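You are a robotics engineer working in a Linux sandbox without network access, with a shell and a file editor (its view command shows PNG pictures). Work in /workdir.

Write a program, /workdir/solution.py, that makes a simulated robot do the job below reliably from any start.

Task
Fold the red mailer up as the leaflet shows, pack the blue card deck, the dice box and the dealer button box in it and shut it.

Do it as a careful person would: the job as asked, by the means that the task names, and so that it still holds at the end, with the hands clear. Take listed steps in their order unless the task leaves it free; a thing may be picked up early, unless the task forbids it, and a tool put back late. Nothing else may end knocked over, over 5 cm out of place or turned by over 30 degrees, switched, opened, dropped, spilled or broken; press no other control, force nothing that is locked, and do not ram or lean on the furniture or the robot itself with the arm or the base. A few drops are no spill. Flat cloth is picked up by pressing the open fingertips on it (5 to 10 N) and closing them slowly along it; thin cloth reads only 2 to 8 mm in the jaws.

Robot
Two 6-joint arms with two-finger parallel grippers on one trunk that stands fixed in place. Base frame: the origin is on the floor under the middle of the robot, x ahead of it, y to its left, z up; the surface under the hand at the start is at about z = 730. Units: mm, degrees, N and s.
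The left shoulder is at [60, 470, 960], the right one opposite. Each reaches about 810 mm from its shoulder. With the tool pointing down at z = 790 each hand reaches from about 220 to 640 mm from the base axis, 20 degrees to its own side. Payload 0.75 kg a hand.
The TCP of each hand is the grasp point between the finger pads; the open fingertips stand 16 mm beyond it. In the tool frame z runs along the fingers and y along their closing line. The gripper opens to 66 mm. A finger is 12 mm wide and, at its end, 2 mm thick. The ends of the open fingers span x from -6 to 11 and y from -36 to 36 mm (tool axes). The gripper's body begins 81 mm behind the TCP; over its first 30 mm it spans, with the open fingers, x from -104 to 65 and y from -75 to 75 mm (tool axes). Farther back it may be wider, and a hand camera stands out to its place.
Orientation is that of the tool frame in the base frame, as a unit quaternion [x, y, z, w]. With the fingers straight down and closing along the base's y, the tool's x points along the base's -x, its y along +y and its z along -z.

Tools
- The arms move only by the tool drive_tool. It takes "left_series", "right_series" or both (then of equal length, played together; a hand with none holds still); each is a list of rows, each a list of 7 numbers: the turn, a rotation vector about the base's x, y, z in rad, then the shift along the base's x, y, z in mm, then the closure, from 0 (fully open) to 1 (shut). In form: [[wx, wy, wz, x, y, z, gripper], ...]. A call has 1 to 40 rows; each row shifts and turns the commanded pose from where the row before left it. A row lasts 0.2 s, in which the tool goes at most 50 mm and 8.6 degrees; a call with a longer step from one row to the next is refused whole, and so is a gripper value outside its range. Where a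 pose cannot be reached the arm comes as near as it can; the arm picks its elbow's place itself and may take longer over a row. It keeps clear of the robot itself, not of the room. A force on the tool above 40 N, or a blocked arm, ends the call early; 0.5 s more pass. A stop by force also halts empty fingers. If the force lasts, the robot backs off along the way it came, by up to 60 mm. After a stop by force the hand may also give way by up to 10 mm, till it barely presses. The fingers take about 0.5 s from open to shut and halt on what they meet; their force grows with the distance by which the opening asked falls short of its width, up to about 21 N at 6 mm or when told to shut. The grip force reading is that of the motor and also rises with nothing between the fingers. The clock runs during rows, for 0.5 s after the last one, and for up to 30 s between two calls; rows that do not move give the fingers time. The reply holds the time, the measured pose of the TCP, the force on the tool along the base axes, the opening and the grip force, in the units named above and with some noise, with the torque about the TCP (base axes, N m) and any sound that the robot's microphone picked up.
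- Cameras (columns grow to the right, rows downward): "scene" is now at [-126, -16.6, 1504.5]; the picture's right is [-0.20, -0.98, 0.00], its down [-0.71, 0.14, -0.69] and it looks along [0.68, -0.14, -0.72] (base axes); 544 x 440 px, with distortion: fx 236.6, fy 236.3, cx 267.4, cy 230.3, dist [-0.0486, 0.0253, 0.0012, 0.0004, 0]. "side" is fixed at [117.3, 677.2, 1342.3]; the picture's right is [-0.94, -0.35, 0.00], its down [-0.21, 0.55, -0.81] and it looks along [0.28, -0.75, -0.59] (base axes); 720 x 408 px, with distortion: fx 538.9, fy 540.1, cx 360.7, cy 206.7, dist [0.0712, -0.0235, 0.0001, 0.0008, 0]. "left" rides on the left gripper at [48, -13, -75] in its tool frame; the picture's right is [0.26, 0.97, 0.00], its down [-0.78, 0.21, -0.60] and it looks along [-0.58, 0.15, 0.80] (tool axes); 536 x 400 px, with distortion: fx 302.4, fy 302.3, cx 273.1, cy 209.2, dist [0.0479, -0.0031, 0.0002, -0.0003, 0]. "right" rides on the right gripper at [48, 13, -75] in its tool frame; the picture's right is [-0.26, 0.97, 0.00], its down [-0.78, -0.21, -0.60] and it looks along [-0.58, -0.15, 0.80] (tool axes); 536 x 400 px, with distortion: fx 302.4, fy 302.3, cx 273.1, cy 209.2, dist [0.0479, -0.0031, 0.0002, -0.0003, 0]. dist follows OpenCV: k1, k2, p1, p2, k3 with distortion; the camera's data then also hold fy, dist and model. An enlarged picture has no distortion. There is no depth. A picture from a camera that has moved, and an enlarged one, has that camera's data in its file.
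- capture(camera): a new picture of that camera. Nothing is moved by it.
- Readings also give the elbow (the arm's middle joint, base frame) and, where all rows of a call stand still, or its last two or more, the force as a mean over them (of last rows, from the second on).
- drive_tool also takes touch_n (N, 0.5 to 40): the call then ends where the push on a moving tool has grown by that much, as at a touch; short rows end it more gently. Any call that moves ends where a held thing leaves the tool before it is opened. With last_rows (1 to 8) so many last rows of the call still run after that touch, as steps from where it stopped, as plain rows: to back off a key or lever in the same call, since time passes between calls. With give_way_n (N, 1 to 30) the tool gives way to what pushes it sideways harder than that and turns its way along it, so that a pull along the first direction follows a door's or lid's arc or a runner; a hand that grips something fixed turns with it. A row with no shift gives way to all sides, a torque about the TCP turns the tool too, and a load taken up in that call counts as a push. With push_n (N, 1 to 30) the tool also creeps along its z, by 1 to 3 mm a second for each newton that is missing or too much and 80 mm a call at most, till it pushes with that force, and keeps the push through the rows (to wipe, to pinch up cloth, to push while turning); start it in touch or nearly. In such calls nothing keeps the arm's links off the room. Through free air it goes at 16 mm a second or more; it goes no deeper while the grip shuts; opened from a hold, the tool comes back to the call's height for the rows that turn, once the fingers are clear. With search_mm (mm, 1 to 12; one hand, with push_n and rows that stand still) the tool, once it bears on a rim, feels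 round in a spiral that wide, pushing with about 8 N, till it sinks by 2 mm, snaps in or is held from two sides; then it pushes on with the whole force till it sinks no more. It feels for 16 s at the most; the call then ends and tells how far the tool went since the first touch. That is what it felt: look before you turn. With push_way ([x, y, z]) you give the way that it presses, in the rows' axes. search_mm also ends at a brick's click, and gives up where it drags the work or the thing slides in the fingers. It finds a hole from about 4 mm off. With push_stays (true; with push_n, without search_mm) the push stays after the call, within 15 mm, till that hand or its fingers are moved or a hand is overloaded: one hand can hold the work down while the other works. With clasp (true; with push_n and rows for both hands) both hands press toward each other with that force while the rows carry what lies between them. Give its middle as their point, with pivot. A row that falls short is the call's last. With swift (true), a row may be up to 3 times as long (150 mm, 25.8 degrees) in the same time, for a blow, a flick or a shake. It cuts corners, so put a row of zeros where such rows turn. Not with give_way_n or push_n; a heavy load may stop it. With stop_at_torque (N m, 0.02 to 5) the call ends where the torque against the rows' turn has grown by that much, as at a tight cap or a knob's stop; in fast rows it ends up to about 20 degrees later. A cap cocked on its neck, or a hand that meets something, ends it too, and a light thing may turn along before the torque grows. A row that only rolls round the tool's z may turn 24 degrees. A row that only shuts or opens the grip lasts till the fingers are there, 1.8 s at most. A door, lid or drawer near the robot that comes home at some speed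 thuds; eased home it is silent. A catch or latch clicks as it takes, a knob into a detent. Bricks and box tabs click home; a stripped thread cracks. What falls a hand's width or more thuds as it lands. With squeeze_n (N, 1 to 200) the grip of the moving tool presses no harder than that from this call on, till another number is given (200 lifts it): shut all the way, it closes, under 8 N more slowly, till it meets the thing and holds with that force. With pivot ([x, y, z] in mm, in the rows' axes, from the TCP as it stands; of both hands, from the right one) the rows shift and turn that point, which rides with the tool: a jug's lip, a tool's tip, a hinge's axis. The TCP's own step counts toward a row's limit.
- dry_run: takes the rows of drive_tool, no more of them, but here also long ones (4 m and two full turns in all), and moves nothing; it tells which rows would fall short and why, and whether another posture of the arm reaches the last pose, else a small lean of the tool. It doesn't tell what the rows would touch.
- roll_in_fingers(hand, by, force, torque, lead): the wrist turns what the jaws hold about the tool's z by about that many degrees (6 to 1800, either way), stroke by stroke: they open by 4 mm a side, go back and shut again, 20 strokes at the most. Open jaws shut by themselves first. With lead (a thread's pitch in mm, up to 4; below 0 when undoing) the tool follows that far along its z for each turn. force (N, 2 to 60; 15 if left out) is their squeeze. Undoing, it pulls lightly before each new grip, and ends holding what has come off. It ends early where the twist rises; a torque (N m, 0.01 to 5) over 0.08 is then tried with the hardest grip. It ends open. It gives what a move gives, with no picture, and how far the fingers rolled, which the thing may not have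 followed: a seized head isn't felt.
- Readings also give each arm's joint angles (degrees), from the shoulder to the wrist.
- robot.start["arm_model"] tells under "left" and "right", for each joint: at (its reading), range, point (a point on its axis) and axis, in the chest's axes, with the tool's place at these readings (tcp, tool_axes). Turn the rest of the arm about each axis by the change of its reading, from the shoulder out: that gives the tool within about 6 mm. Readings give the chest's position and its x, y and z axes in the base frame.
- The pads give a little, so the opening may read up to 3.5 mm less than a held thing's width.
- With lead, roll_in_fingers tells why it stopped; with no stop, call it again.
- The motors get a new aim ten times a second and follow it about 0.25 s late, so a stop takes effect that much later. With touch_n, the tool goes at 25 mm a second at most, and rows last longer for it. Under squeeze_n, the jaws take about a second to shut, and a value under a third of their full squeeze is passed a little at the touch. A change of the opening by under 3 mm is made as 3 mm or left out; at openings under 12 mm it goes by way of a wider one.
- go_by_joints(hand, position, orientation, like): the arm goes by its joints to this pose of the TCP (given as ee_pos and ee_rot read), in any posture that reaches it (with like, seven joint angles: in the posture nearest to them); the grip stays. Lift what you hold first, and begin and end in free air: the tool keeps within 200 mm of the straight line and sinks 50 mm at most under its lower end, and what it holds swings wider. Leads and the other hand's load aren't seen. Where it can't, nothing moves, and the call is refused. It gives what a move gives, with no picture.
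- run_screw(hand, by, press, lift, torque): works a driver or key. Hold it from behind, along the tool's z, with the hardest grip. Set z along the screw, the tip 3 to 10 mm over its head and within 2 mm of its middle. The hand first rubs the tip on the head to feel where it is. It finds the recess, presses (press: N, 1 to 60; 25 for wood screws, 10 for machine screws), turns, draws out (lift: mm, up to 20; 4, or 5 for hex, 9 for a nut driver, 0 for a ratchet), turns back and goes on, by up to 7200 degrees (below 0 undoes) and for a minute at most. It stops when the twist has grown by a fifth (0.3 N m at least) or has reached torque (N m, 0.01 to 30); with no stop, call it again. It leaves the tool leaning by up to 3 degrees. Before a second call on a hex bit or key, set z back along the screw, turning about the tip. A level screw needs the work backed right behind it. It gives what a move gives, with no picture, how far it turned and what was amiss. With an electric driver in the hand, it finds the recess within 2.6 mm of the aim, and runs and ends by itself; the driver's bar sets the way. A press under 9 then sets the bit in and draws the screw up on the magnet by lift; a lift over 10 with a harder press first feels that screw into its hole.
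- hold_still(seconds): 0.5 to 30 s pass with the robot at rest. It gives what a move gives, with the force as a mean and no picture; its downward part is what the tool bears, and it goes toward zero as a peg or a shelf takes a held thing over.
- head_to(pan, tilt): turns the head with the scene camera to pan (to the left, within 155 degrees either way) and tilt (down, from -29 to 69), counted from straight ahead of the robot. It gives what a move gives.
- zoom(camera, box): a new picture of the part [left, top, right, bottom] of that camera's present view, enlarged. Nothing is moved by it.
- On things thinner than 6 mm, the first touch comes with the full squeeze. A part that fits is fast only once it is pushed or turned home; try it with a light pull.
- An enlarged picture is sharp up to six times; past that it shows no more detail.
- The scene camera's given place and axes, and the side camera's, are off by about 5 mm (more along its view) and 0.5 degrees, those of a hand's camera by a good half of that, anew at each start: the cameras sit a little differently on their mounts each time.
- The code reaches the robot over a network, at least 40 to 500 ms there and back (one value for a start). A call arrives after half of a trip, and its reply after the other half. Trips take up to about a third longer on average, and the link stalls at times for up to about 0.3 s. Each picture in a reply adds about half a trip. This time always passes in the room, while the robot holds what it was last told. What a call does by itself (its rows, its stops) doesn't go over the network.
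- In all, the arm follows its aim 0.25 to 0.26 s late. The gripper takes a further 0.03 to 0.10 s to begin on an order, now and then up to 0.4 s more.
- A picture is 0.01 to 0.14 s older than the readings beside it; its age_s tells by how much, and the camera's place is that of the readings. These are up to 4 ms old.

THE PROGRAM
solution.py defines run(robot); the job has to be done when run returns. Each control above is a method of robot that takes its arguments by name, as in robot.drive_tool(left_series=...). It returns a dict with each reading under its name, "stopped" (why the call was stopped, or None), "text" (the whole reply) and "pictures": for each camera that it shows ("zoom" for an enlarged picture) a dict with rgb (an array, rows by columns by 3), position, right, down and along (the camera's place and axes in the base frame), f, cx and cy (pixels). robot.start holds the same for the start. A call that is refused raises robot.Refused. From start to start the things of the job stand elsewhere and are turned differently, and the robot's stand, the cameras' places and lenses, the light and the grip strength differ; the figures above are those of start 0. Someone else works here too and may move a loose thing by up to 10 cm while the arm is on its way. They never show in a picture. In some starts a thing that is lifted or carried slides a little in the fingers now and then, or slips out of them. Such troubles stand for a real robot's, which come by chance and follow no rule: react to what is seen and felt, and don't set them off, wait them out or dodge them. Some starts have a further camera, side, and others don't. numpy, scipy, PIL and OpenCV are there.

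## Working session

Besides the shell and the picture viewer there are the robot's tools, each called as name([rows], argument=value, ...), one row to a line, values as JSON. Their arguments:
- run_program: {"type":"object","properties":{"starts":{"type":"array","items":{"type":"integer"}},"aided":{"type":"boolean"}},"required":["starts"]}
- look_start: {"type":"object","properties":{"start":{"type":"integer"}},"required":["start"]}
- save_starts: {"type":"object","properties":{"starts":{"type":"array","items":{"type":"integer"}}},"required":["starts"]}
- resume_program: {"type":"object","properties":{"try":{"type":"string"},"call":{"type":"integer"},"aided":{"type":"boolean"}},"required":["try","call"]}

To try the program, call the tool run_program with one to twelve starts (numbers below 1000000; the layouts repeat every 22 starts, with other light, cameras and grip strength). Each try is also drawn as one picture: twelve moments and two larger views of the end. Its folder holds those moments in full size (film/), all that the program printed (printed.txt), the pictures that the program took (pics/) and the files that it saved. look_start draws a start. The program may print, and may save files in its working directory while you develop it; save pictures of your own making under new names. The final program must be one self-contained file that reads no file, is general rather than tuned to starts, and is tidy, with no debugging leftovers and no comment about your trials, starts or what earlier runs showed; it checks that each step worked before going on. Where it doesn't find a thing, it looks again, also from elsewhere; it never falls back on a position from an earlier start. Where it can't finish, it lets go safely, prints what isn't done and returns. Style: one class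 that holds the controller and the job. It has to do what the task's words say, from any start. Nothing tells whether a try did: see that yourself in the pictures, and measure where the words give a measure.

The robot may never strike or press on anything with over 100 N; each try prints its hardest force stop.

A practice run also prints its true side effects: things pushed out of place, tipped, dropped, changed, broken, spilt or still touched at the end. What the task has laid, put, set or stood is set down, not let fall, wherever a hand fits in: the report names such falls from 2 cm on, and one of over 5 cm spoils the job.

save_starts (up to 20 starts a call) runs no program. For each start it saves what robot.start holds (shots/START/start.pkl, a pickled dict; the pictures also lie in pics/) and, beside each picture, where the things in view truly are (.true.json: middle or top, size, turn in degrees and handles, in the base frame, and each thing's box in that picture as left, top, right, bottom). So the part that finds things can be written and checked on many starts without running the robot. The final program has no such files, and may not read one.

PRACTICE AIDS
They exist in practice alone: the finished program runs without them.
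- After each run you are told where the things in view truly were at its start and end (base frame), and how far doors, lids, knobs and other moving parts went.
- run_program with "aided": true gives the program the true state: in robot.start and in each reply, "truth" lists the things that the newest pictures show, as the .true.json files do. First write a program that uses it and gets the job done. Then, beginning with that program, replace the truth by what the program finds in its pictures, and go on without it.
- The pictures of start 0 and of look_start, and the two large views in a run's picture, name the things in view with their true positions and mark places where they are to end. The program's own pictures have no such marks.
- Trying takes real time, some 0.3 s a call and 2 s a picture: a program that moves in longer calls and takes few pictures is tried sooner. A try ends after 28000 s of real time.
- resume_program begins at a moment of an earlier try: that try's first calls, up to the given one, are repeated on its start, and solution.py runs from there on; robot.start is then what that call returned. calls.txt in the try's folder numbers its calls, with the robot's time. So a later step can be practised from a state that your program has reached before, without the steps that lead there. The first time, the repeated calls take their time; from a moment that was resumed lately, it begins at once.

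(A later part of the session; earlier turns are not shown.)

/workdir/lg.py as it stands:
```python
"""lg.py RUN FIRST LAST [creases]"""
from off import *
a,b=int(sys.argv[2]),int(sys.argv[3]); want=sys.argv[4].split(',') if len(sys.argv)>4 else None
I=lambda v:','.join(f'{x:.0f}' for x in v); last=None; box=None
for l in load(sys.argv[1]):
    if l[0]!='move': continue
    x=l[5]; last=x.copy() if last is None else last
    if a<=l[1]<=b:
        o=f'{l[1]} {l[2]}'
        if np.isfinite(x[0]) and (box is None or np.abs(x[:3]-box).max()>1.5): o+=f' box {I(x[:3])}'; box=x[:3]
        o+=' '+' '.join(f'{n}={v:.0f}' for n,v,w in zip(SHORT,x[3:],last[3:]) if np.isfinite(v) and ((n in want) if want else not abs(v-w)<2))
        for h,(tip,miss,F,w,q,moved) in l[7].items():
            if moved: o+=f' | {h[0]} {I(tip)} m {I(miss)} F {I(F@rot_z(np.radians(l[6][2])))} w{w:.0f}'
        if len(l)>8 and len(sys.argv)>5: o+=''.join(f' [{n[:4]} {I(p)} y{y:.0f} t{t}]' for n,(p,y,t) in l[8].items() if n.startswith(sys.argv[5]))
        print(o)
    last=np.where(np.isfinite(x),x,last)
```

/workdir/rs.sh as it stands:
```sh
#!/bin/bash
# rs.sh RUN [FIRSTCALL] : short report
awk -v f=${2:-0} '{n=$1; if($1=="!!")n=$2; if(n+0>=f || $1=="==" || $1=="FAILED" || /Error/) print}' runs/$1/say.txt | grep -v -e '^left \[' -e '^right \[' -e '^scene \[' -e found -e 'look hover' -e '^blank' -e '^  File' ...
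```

```bash
cd /workdir && python lg.py 062_start7 462 490 LID,TK,RW | cut -c1-150; ./rs.sh 062_start7 | cut -c1-120
```

```text
462 hold_front box 366,2,-1 LID=-10 | l -57,0,41 m 2,0,-0 F -0,4,22 w2
463 lower_lid RW=93 | r 68,-129,143 m 0,1,1 F -7,-4,2 w66
464 lower_lid LID=-11 TK=58 RW=128 | r 69,-63,141 m 2,-2,-0 F -7,-5,4 w66
465 lower_lid LID=-11 TK=58 RW=160 | r 71,-61,142 m 3,-0,0 F -7,-4,3 w13
466 release LID=-11 TK=58 RW=160 | l -69,198,113 m 1,-2,-2 F 5,-6,-5 w30
467 retire LID=-11 TK=58 RW=160 | l -67,396,183 m 1,-1,-1 F -0,-2,-5 w30
468 lower_lid box 368,4,-1 LID=46 TK=58 RW=160 | r 5,-61,112 m 1,0,-3 F 3,2,5 w12
475 tuck_in LID=47 TK=58 RW=160 | l -67,-44,162 m 1,-0,-2 F -2,10,1 w0
476 tuck_in LID=47 TK=127 RW=160 | l -34,-44,102 m 2,0,3 F -9,10,3 w0 | r 5,-63,107 m 1,-2,-7 F -2,-4,5 w12
477 tuck_in box 371,4,-3 LID=62 TK=132 RW=159 | l -38,-42,82 m 5,2,2 F -3,-1,3 w0 | r -2,-64,93 m 5,-3,-3 F 4,-0,6 w12
478 tuck_in LID=64 TK=106 RW=160 | l -73,-44,148 m 1,-0,-2 F 0,-0,-6 w0 | r -3,-64,92 m 4,-3,-4 F 1,2,4 w12
479 shut_lid LID=64 TK=106 RW=160 | l -15,1,137 m 2,1,2 F -6,9,0 w0
480 shut_lid LID=64 TK=106 RW=160 | l -28,1,111 m -0,1,-2 F 2,-2,4 w0
481 shut_lid LID=64 TK=106 RW=99 | r -3,-171,94 m 4,-1,-1 F 3,2,-8 w18
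482 retire LID=65 TK=106 RW=99 | r -64,-406,183 m 2,-2,-1 F 7,-1,1 w18
483 shut_lid LID=91 TK=88 RW=99 | l -39,5,62 m -1,5,-11 F 0,-0,8 w0
484 release LID=91 TK=88 RW=99 | l -37,-0,132 m -0,-0,-2 F 0,-2,-5 w0
485 retire LID=91 RW=99 | l -75,394,184 m 0,-0,0 F 7,-2,-0 w0
486 look_at_lid LID=91 TK=88 RW=99 | r 58,-252,203 m 3,-2,-2 F 2,-1,2 w66
489 retire RW=99 | r -48,-408,184 m 4,-0,0 F 6,2,1 w66
== 15 shutting the lid call 454 real 0
 457 t1067 look_at_lid [0.83] [367.1 2.9 -0.3] err [2.1 0.9 0.7] F=89 B=89 LID=-9 TK=57 LFE=90 LBE=90 LW=92 LO=90 LT=87(
 474 t1107 shut_lid [0.54, 0.54, 0.58, 0.58] [370. 5.4 -0.8] err [2. 1.4 0.2] F=89 B=89 LID=55(+8) TK=33(-24) LFE=90 LBE
 488 t1151 look_at_lid [0.84] [372.7 4.3 -2.9] err [1.7 1.3 0.1] F=89 B=89 LID=93 TK=84(-5) LFE=90 LBE=90 LW=93 LO=90 LT
== END call 489 real 115
```

```bash
cd /workdir && ls && wc -l src/*.py
```

```text
ba.py
core.py
dev.py
fin.py
kin.py
lg.py
mk.py
mock.py
mont.py
off.py
old
pics
rs.sh
runs
shots
solution.py
src
start0
sub.py
vis0.py
x
xp.py
  453 src/a_head.py
  167 src/b_motion.py
  210 src/c_see.py
  169 src/d_job.py
   88 src/dev_tail.py
  206 src/e_fold.py
  365 src/f_walls.py
   49 src/z_end.py
 1707 total
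```

```bash
cd /workdir && cat src/f_walls.py
```

```text
    # ---- Rolling the side walls in

    def side_finger(self, hand, v, w, tilt, grip=0, outer=False, force=0, back=0):
        """The waypoint for the inner or the outer fingertip at this hand's side wall; the tool leans out by `tilt`."""
        s = SIDE[hand]
        roll = rot_x(-s * np.radians(tilt))
        return self.at((-11, s * v, w), roll @ lean(back, 0), roll[:, 1], grip, s if outer else -s, force)

    def side_angles(self, hand, outer, knee):
        top = np.interp(knee, [0, 35, 70, 120, 150, 180], [0, 10, 35, 70, 95, 90])
        return {hand + ' outer': outer, hand + ' top': top, hand + ' inner': knee - top}

    def on_flap(self, hand, outer, knee, out):
        """v and w of the point under the inner wall that lies `out` from its crease."""
        s = SIDE[hand]
        _, v, w = self.spot(hand + ' inner', (0, s * (173 + out), -2.5), self.side_angles(hand, outer, knee))
        return s * v, w

    def nudge_front(self):
        """Pushes the front wall upright, so that its ears lie low enough for the side wall to roll over them."""
        def finger(u, w):
            return self.at((u, -50, w), lean(8, 90), (0, 1, 0))

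        self.move({'right': [finger(-125, 115), finger(-118, 45), finger(-90, 45)]})
        self.move({'right': [finger(-62, 45)]}, speed=6, rest=1)
        self.move({'right': [finger(-85, 55), finger(-85, 115)]})
        self.expect({'front': 85})

    def raise_side(self, hand):
        """Scoops a side flap up to the upright, which creases it to stand at about half of that."""
        s, panel = SIDE[hand], hand + ' inner'
        self.crease_flap(hand, panel, (0, s * 240), {hand + ' top': 17, panel: 31})
        _, edge, low = self.spot(panel, (0, s * 240, -CARD / 2)) * [1, s, 0.5]

        def scoop(v, w, tilt):
            return self.side_finger(hand, v, w, tilt, outer=True)

        self.move({hand: [scoop(edge + 20, low + 75, 30), scoop(edge + 19, low + 32, 50)]})
        self.goto({hand: [scoop(edge + 14, low + 1, 52)]}, 2)
        self.move({hand: [scoop(edge - 20, low, 52)]}, speed=6)
        arc = ((5, 18), (20, 25), (40, 25), (60, 25), (80, 28), (90, 35), (70, 25), (45, 18))
        self.move({hand: [scoop(*self.on_flap(hand, *bend, 45), 58) for bend in arc]}, speed=14)
        self.move({hand: [scoop(225, 85, 60), scoop(260, 80, 62)]}, speed=20)
        self.expect(self.side_angles(hand, 45, 15))

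    def hold_lid(self):
        """The left hand pinches lid and wing, stands the back wall upright and presses the mailer down."""
        def lid(back, bend, v, grip, force=0):
            return self.on('lid', {'back': back, 'lid': bend}, (182, v, 0), (0, -1, 0), (0, 0, -1), grip, force=force)

        back, bend = self.angle('back'), self.angle('lid')
        self.goto({'left': [lid(back, bend, 230, 0), lid(back, bend, 175, 0)]}, 4, spin=8)
        self.move({'left': [lid(back, bend, 72, 0)]}, speed=15)
        self.move({'left': [lid(back, bend, 72, 1)]}, rest=3)
        self.exits['left'] = [lid(91, -9, 72, 1)] + [lid(91, -9, 72, 0.3)] * 3 + [lid(91, -9, 200, 0.3)]
        self.move({'left': [lid(*np.add((back, bend), np.subtract((95, -11), (back, bend)) * t), 72, 1)
                            for t in (0.35, 0.7, 1)] + [lid(95, -11, 72, 1, 18)]}, speed=8, rest=1)
        self.expect({'back': 90, 'lid': -10})

    def hold_right_wall(self):
        def wall(v, w, grip, force=0):
            return self.side_finger('right', v, w, 0, grip, force=force, back=16)

        if not self.hover({'right': [wall(80, 110, 0.55)]}):
            raise InterruptedError
        self.move({'right': [wall(80, 22, 0.55)]}, speed=12)
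        self.exits['right'] = [wall(95, 22, 1)] + [wall(80, 22, 0.55)] * 3 + [wall(80, 100, 0.55)]
        self.move({'right': [wall(95, 22, 1)] * 4 + [wall(95, 21, 1, 16)]}, rest=1)

    def bend_knee(self, hand):
        """The inner finger rolls the inner wall down into the box while the outer finger backs the outer wall.

        A second push, close to the crease, bends the wall's top as well."""
        def roll(knee, out, tilt, firm=False):
            v, w = self.on_flap(hand, 90, knee, out)
            grip = max(0, 1 - (100.5 - v) / np.cos(np.radians(tilt)) / OPENING)
            force = np.array([0, -2 * SIDE[hand], -130 / (out + 5) * np.sin(np.radians(knee))]) * firm
            return self.side_finger(hand, v, w, tilt, grip, force=force, back=np.interp(tilt, [10, 30, 54], [16, 5, 0]))

        def push(outer, knee, out, grip):
            return self.side_finger(hand, *self.on_flap(hand, outer, knee, out), 61, grip)

        self.exits[hand] = [self.side_finger(hand, 80, 130, 10, 0.3, back=10)]
        self.move({hand: [self.side_finger(hand, 250, w, 62, 0.35) for w in (115, 60)]}, speed=20)
        self.move({hand: [push(*key) for key in ((32, 12, 28, 0.35), (42, 15, 30, 0.35), (55, 20, 29, 0.2),
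                                                 (72, 25, 27, 0), (90, 30, 25, 0))]}, speed=12)
        self.move({hand: [roll(*key) for key in ((45, 27, 54), (60, 29, 47), (75, 32, 38), (90, 35, 28), (105, 39, 21),
                                                 (118, 42, 16))]}, speed=4)
        self.move({hand: [roll(103, 40, 22), roll(92, 29, 29), roll(92, 18, 32)]}, speed=4, spin=3)
        self.move({hand: [roll(*key, firm=True) for key in ((107, 19, 29), (121, 21, 22), (135, 24, 13), (150, 27, 3))]},
                  speed=3, spin=3)
        if self.miss(hand)[2] > 15:
            raise InterruptedError

    def latch_side(self, hand):
        """Pinches the doubled wall shut, then strokes it down till its tabs click into the floor, and presses it home."""
        def inner(v, w, grip, force=0, tilt=-2):
            return self.side_finger(hand, v, w, tilt, grip, force=force, back=16)

        self.move({hand: [inner(74, 44, 0.6, tilt=0), inner(62, 30, 0.4), inner(60, 10, 0.38)]}, speed=6, rest=1)
        self.exits[hand] = [inner(78, 24, 0.55)] * 3 + [inner(78, 95, 0.55)]
        for _ in range(3):
            self.move({hand: [inner(94, 11, 1)]}, rest=4)
            if self.width(hand) < 11:
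                break
            self.move({hand: [inner(78, 10, 0.62)]}, rest=1)
        for squeeze in (12, 15, 17):
            if self.clicks:
                break
            self.move({hand: [inner(85, 12, 0.7), inner(85, 36, 0.7)]}, speed=6, rest=1, squeeze_n=200)
            self.move({hand: [inner(94, 36, 1)]}, rest=5, squeeze_n=16)
            self.move({hand: [inner(94, w, 1, 1.7 * squeeze) for w in (33, 22)]}, speed=1.5, squeeze_n=squeeze)
        self.move({hand: [inner(94, 24, 1), inner(83, 24, 0.65)]}, rest=1, squeeze_n=200)
        self.move({hand: [inner(83, 88, 0.65, tilt=0)]}, speed=12)
        self.exits[hand] = [inner(92.5, 95, 1, tilt=0)]
        self.goto({hand: [inner(92.5, 88, 1, tilt=0)]}, 1.5)
        for force in (22, 26, 28):
            self.move({hand: [inner(92.5, 80, 1, tilt=0), inner(92.5, 73, 1, tilt=0), inner(92.5, 72, 1, force, tilt=0)]},
                      speed=4, rest=2)
            if self.clicks > 1:
                break
        self.expect({hand + ' outer': 90, hand + ' top': 87, hand + ' inner': 93, 'front': 90,
                     hand + ' front ear': 90, hand + ' back ear': 90})

    def roll_side(self, hand):
        """Rolls a side wall over its two ears and locks it in the floor."""
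        self.look({hand + ' outer': (0, 95), hand + ' inner': (0, 110)})
        if self.angle(hand + ' outer') > 80:
            self.expect({hand + ' outer': 90, hand + ' top': 87, hand + ' inner': 93, 'front': 89, 'back': 89,
                         hand + ' front ear': 90, hand + ' back ear': 90}, 0.05)
            return True
        if not self.is_at(SQUARE):
            self.carry_box(SQUARE)
            return False
        self.clicks = 0
        if hand == 'right':
            self.pin_floor('left')
            self.nudge_front()
        else:
            self.hold_right_wall()
        if self.angle(hand + ' outer') < 25:
            self.raise_side(hand)
        if hand == 'right':
            self.release('left')
            self.look({'back': (45, 95)})
            self.hold_lid()
        self.look({hand + ' outer': (0, 95)})
        if self.angle(hand + ' outer') >= 25:
            self.bend_knee(hand)
            self.latch_side(hand)
        self.release(hand)
        self.release(OTHER[hand])
        return False

    # ---- Packing

    def seen_in_box(self, name):
        """How far a thing in the mailer lies from its berth: along u, along v and in degrees; None if it isn't seen there."""
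        top = BERTHS[name][2] + THINGS[name][2]
        place = match_thing(self.mailer_view(), name, self.point((0, 0, top)), 65)
        if place is not None:
            u, v, _ = self.local(np.r_[place[:2], 0])
            if abs(u) < 50 and abs(v) < 80:
                return np.array([u - BERTHS[name][0], v - BERTHS[name][1], wrap(place[2] - self.state[2], symmetry(name))])

    def berth_pose(self, u, v, w, grip=1, force=0):
        return self.at((u, v, w), lean(self.slant, 0), (0, 1, 0), grip, force=force)

    def lay_in(self, name, hand, ahead):
        """From over its berth, sets down a held thing that is gripped `ahead` of its middle."""
        (u, v, rest), wide = np.add(BERTHS[name], (ahead, 0, 0)), max(0, 1 - (THINGS[name][1] + 10) / OPENING)
        self.exits[hand] = [self.berth_pose(u, v, rest + 4, grip) for grip in (1, wide, wide, wide)]
        self.exits[hand] += [self.berth_pose(*place, wide) for place in
                             ((u - 2, v, rest + 35), (-6, v, 105), (-20, SIDE[hand] * 200, 130))]
        self.carry(name, hand, [self.berth_pose(u, v, rest + 25)], 1.5, 10)
        self.move({hand: [self.berth_pose(u, v, rest + 4), self.berth_pose(u, v, rest + 3, 1, 3)]}, speed=5, rest=1)

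    def bring_in(self, name):
        """Picks a thing up, lifts it over the side wall, and looks how it sits in the fingers before setting it down."""
        hand = 'left' if self.find_thing(name)[1] > 0 else 'right'
        s, v = SIDE[hand], BERTHS[name][1]
        if self.pick(name, hand):
            self.exits[hand] = [self.berth_pose(-8, s * 195, *step) for step in ((95, 1), (4, 1), (4, 0), (4, 0), (4, 0), (60, 0))]
            p, R = self.aim[hand]
            self.carry(name, hand, [(p + 12 * UP, R, 1, 0), self.berth_pose(40, s * 250, 32), self.berth_pose(-8, s * 195, 32)])
            self.look()
            self.carry(name, hand, [self.berth_pose(-10, s * 190, 95)])
            self.carry(name, hand, [self.berth_pose(-4, v, 95)], 2)
            tip = self.point(self.tip(hand))
            seen = match_thing(self.capture(hand), name, tip + UP * (THINGS[name][2] - 4), 20)
            ahead = 0 if seen is None else np.clip(self.tip(hand)[0] - self.local(np.r_[seen[:2], 0])[0], -8, 10)
            self.carry(name, hand, [self.berth_pose(ahead - 4, v, 95)], 3)
            self.lay_in(name, hand, ahead)
        self.release(hand)

    def shift_in_box(self, name, off):
        """Takes up a thing that lies off its berth and sets it down anew."""
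        hand, (u, v, rest) = 'left' if BERTHS[name][1] > 0 else 'right', np.add(BERTHS[name], (*off[:2], 0))
        place, wide = np.r_[self.point((0, v, 0))[:2], self.state[2] + off[2]], max(0, 1 - (THINGS[name][1] + 12) / OPENING)
        self.goto({hand: [self.berth_pose(-20, SIDE[hand] * 200, 130, wide), self.berth_pose(-6, v, 105, wide)]})
        self.exits[hand] = [self.berth_pose(-6, v, 105, wide)]
        if self.grasp(name, hand, place, rest, wide):
            self.lay_in(name, hand, np.clip(-u, -8, 10))
        else:
            self.exits[hand].append(self.berth_pose(-6, v, 105, wide))
        self.release(hand)

    def pack(self, name):
        """Sets a thing down in the mailer, clear of where the wings and the tuck flap go."""
        self.look()
        self.slant, off = 21, self.seen_in_box(name)
        if off is not None:
            reach = np.abs(rot_z(np.radians(off[2]))[:2, :2]) @ THINGS[name][:2] / 2
            if reach[0] - off[0] < 51 and abs(off[1]) < 12 or self.attempt > 5:
                return True
        if not self.is_at(SQUARE):
            self.carry_box(SQUARE)
        elif off is None:
            self.bring_in(name)
        else:
            self.shift_in_box(name, off)
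        return False

    # ---- Shutting the lid

    def hold_front(self, hand):
        """Pinches the front wall and presses the mailer down."""
        s = SIDE[hand]

        def wall(w, grip, force=0, u=-59, v=0):
            return self.at((u, v, w), lean(22, -90 * s), (-s, 0, 0), grip, force=force)

        if not self.hover({hand: [wall(115, 0.55, u=-70, v=200 * s), wall(105, 0.55)]}):
            raise InterruptedError
        self.move({hand: [wall(42, 0.55)]}, speed=12)
        self.exits[hand] = [wall(42, 1)] + [wall(42, 0.55)] * 3 + [wall(100, 0.55), wall(115, 0.55, u=-70, v=200 * s)]
        self.move({hand: [wall(42, 1)] * 4 + [wall(41, 1, 20)]}, rest=1)

    def fold_tuck(self):
        """The right hand pinches the tuck flap from the side and rolls it far over."""
        start, bend = self.angle('tuck'), self.angle('lid')

        def tuck(angle, v, grip):
            return self.on('tuck', {'lid': bend, 'tuck': angle}, (281.5, -v, 0), (0, 1, 0), (0, 0, -1), grip)

        self.goto({'right': [tuck(start, 200, 0.2), tuck(start, 110, 0.2)]}, 4, spin=8)
        self.move({'right': [tuck(start, 61, 0.2)]}, speed=15)
        self.move({'right': [tuck(start, 61, 1)]}, rest=3)
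        self.exits['right'] = [tuck(62, 61, 0.5)] * 3 + [tuck(62, 200, 0.5)]
        self.move({'right': [tuck(angle, 61, 1) for angle in (*np.linspace(start, 120, 7), 120, 100, 80, 62)]}, speed=8)
        self.release('right')
        self.expect({'tuck': 61})

    def fold_wing(self, hand):
        """Pushes a wing round with one finger and pinches it flat on the lid."""
        s, bend = SIDE[hand], self.angle('lid')

        def finger(v, off, grip=0, along=55, front=True, give=0):
            return self.on('lid', {'lid': bend + give}, (127 + along, s * v, off), (0, -s, 0), (0, 0, -s), grip, -s * front)

        path = []
        for angle in (0, 20, 40, 60, 80, 100, 120, 140, 155):
            v, off, _ = rot_z(np.radians(angle)) @ (np.interp(angle, [0, 90, 155], [43, 38, 30]), -2.5, 0)
            path.append(finger(87 + v, off, along=np.interp(angle, [0, 100], [46, 55]),
                               give=np.interp(angle, [0, 20, 60, 100, 150], [0, 7, 5, 0, -6])))
        self.goto({hand: [finger(210, -22, along=50), finger(130, -20, along=46)]}, 4, spin=8)
        self.move({hand: path}, speed=8)
        self.exits[hand] = [finger(63, 2, front=False)] * 4 + [finger(200, 2, front=False)]
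        self.move({hand: [finger(63, 2, 1)]}, rest=4)
        self.release(hand)
        self.expect({hand + ' wing': 93})

    def fold_flaps(self):
        """Folds the tuck flap and both wings of the lid in."""
        self.look({'lid': (-30, 20), 'tuck': (0, 90), 'left wing': (0, 110), 'right wing': (0, 110)})
        tuck, right, left = self.angle('tuck') < 48, self.angle('right wing') < 80, self.angle('left wing') < 80
        if not (tuck or right or left):
            return True
        if not self.is_at(SQUARE):
            self.carry_box(SQUARE)
        elif tuck or right:
            self.hold_front('left')
            if tuck:
                self.fold_tuck()
                self.look({'lid': (-30, 20)})
            if right:
                self.fold_wing('right')
            self.release('left')
        else:
            self.hold_front('right')
            self.fold_wing('left')
            self.release('right')
        return False

    def look_at_lid(self):
        """Looks at the lid from the side as well, since from the head a half open lid looks shut."""
        self.move({'right': [self.at((55, -250, 205), (0.34, 0.93, -0.25), (0.76, -0.37, -0.54), 0)]}, speed=30, spin=8, rest=2)
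        self.look({'lid': (-30, 95), 'tuck': (30, 100)}, ['right'])

    def lid_grip(self, angle, grip=0.8, v=61, load=False, brace=0):
        """The waypoint for the right hand round lid and wing; with `load` it bears the crease and keeps the box down."""
        force = (-brace, 0, -load * 3.8 / np.sin(np.radians(max(angle, 20))))
        return self.on('lid', {'lid': angle}, (199, -v, 2 if grip == 1 else 5), (-0.47, 1, 0), (0, 0, -1), grip, force=force)

    def lower_lid(self):
        """The right hand rolls the lid to where the tuck flap can still swing over the front wall.

        It pinches hard only for that moment, since a wing that is pressed flat for long stays bent too far."""
        start = self.angle('lid')
        wide = 0 if start < 35 else 0.35
        if start < 5:
            self.hold_front('left')
        self.goto({'right': [self.lid_grip(start, wide, v) for v in (240, 130)]}, spin=8)
        self.move({'right': [self.lid_grip(start, wide)]}, speed=8)
        self.exits['right'] = [self.lid_grip(start, wide)] * 3 + [self.lid_grip(start, wide, 200)]
        self.move({'right': [self.lid_grip(start)] * 3})
        if start < 5:
            self.release('left')
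        self.exits['right'] = [self.lid_grip(48, 0.6)] * 3 + [self.lid_grip(48, 0.6, 200)]
        roll = [self.lid_grip(angle, 1, load=True) for angle in (*np.linspace(start, 48, 9), 48)]
        self.move({'right': [self.lid_grip(start, 1), *roll, self.lid_grip(48, load=True)]}, spin=8, rest=1)
        self.expect({'right wing': 158, 'lid': np.degrees(np.arccos((self.tip('right', 1)[2] - 70) / 72))}, 3)

    def tuck_in(self):
        """The left hand bends the tuck flap in and keeps it there till it has passed behind the front wall."""
        def tuck(lid, angle, out=38, off=0, force=0):
            R, p = fold(self.angles({'lid': lid, 'tuck': angle}))['tuck']
            return self.at(R @ (241.5 + out, -44, -2.5 - off) + p, lean(42, -16), (0, 1, 0), force=R[:, 2] * force)

        lid, start = self.angle('lid'), self.angle('tuck')
        self.goto({'left': [self.at((-135, 30, 145), lean(35, 0), (0, 1, 0)), tuck(lid, start, off=22)]}, 2.5)
        self.move({'right': [self.lid_grip(48, load=True, brace=brace) for brace in (0, 0, 0, 0, 0, 0, 1, 1, 1, 2, 2)],
                   'left': [tuck(lid, angle, force=angle / 20) for angle in np.linspace(start, 124, 6)]}, speed=6, rest=1)
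        keys = ((lid + 5, 124), (60, 123), (66, 120))
        self.move({'right': [self.lid_grip(angle, load=True, brace=3) for angle, _ in keys],
                   'left': [tuck(*key, force=6) for key in keys]}, speed=3, rest=1)
        self.exits['right'] = [self.lid_grip(66, 0.72)] * 2 + [self.lid_grip(66, 0.72, 170)]
        self.move({'right': [self.lid_grip(66, load=True)], 'left': [tuck(66, 112, 30, 25), tuck(66, 112, -30, 30)]}, speed=10)

    def shut_lid(self):
        """Rolls the lid down, tucks its flap in and presses it shut."""
        def top(angle, off=0, force=0):
            return self.at(self.spot('lid', (225, 0, -2.5 - off), {'lid': angle}), lean(8, -60), (0, 1, 0), force=force)

        self.look_at_lid()
        self.retire('right')
        if self.angle('lid') > 86:
            return True
        if not self.is_at(SQUARE) and self.angle('lid') < 5:
            self.carry_box(SQUARE)
            return False
        self.lower_lid()
        self.look({'tuck': (30, 100)})
        self.tuck_in()
        self.move({'left': [top(66, 25)]}, speed=10)
        self.move({'left': [top(66, 0, 2)]}, speed=5)
        self.expect({'lid': 80, 'tuck': 80, 'left wing': 93, 'right wing': 95})
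        self.move({'right': self.exits.pop('right')}, speed=20)
        self.retire('right')
        self.exits['left'] = [top(90), top(90, 60)]
        self.move({'left': [top(angle, 0, force) for angle, force in ((74, 4), (81, 5), (87, 5), (90, 8), (90, 15))]},
                  speed=4, rest=2)
        self.release('left')
        return False
```

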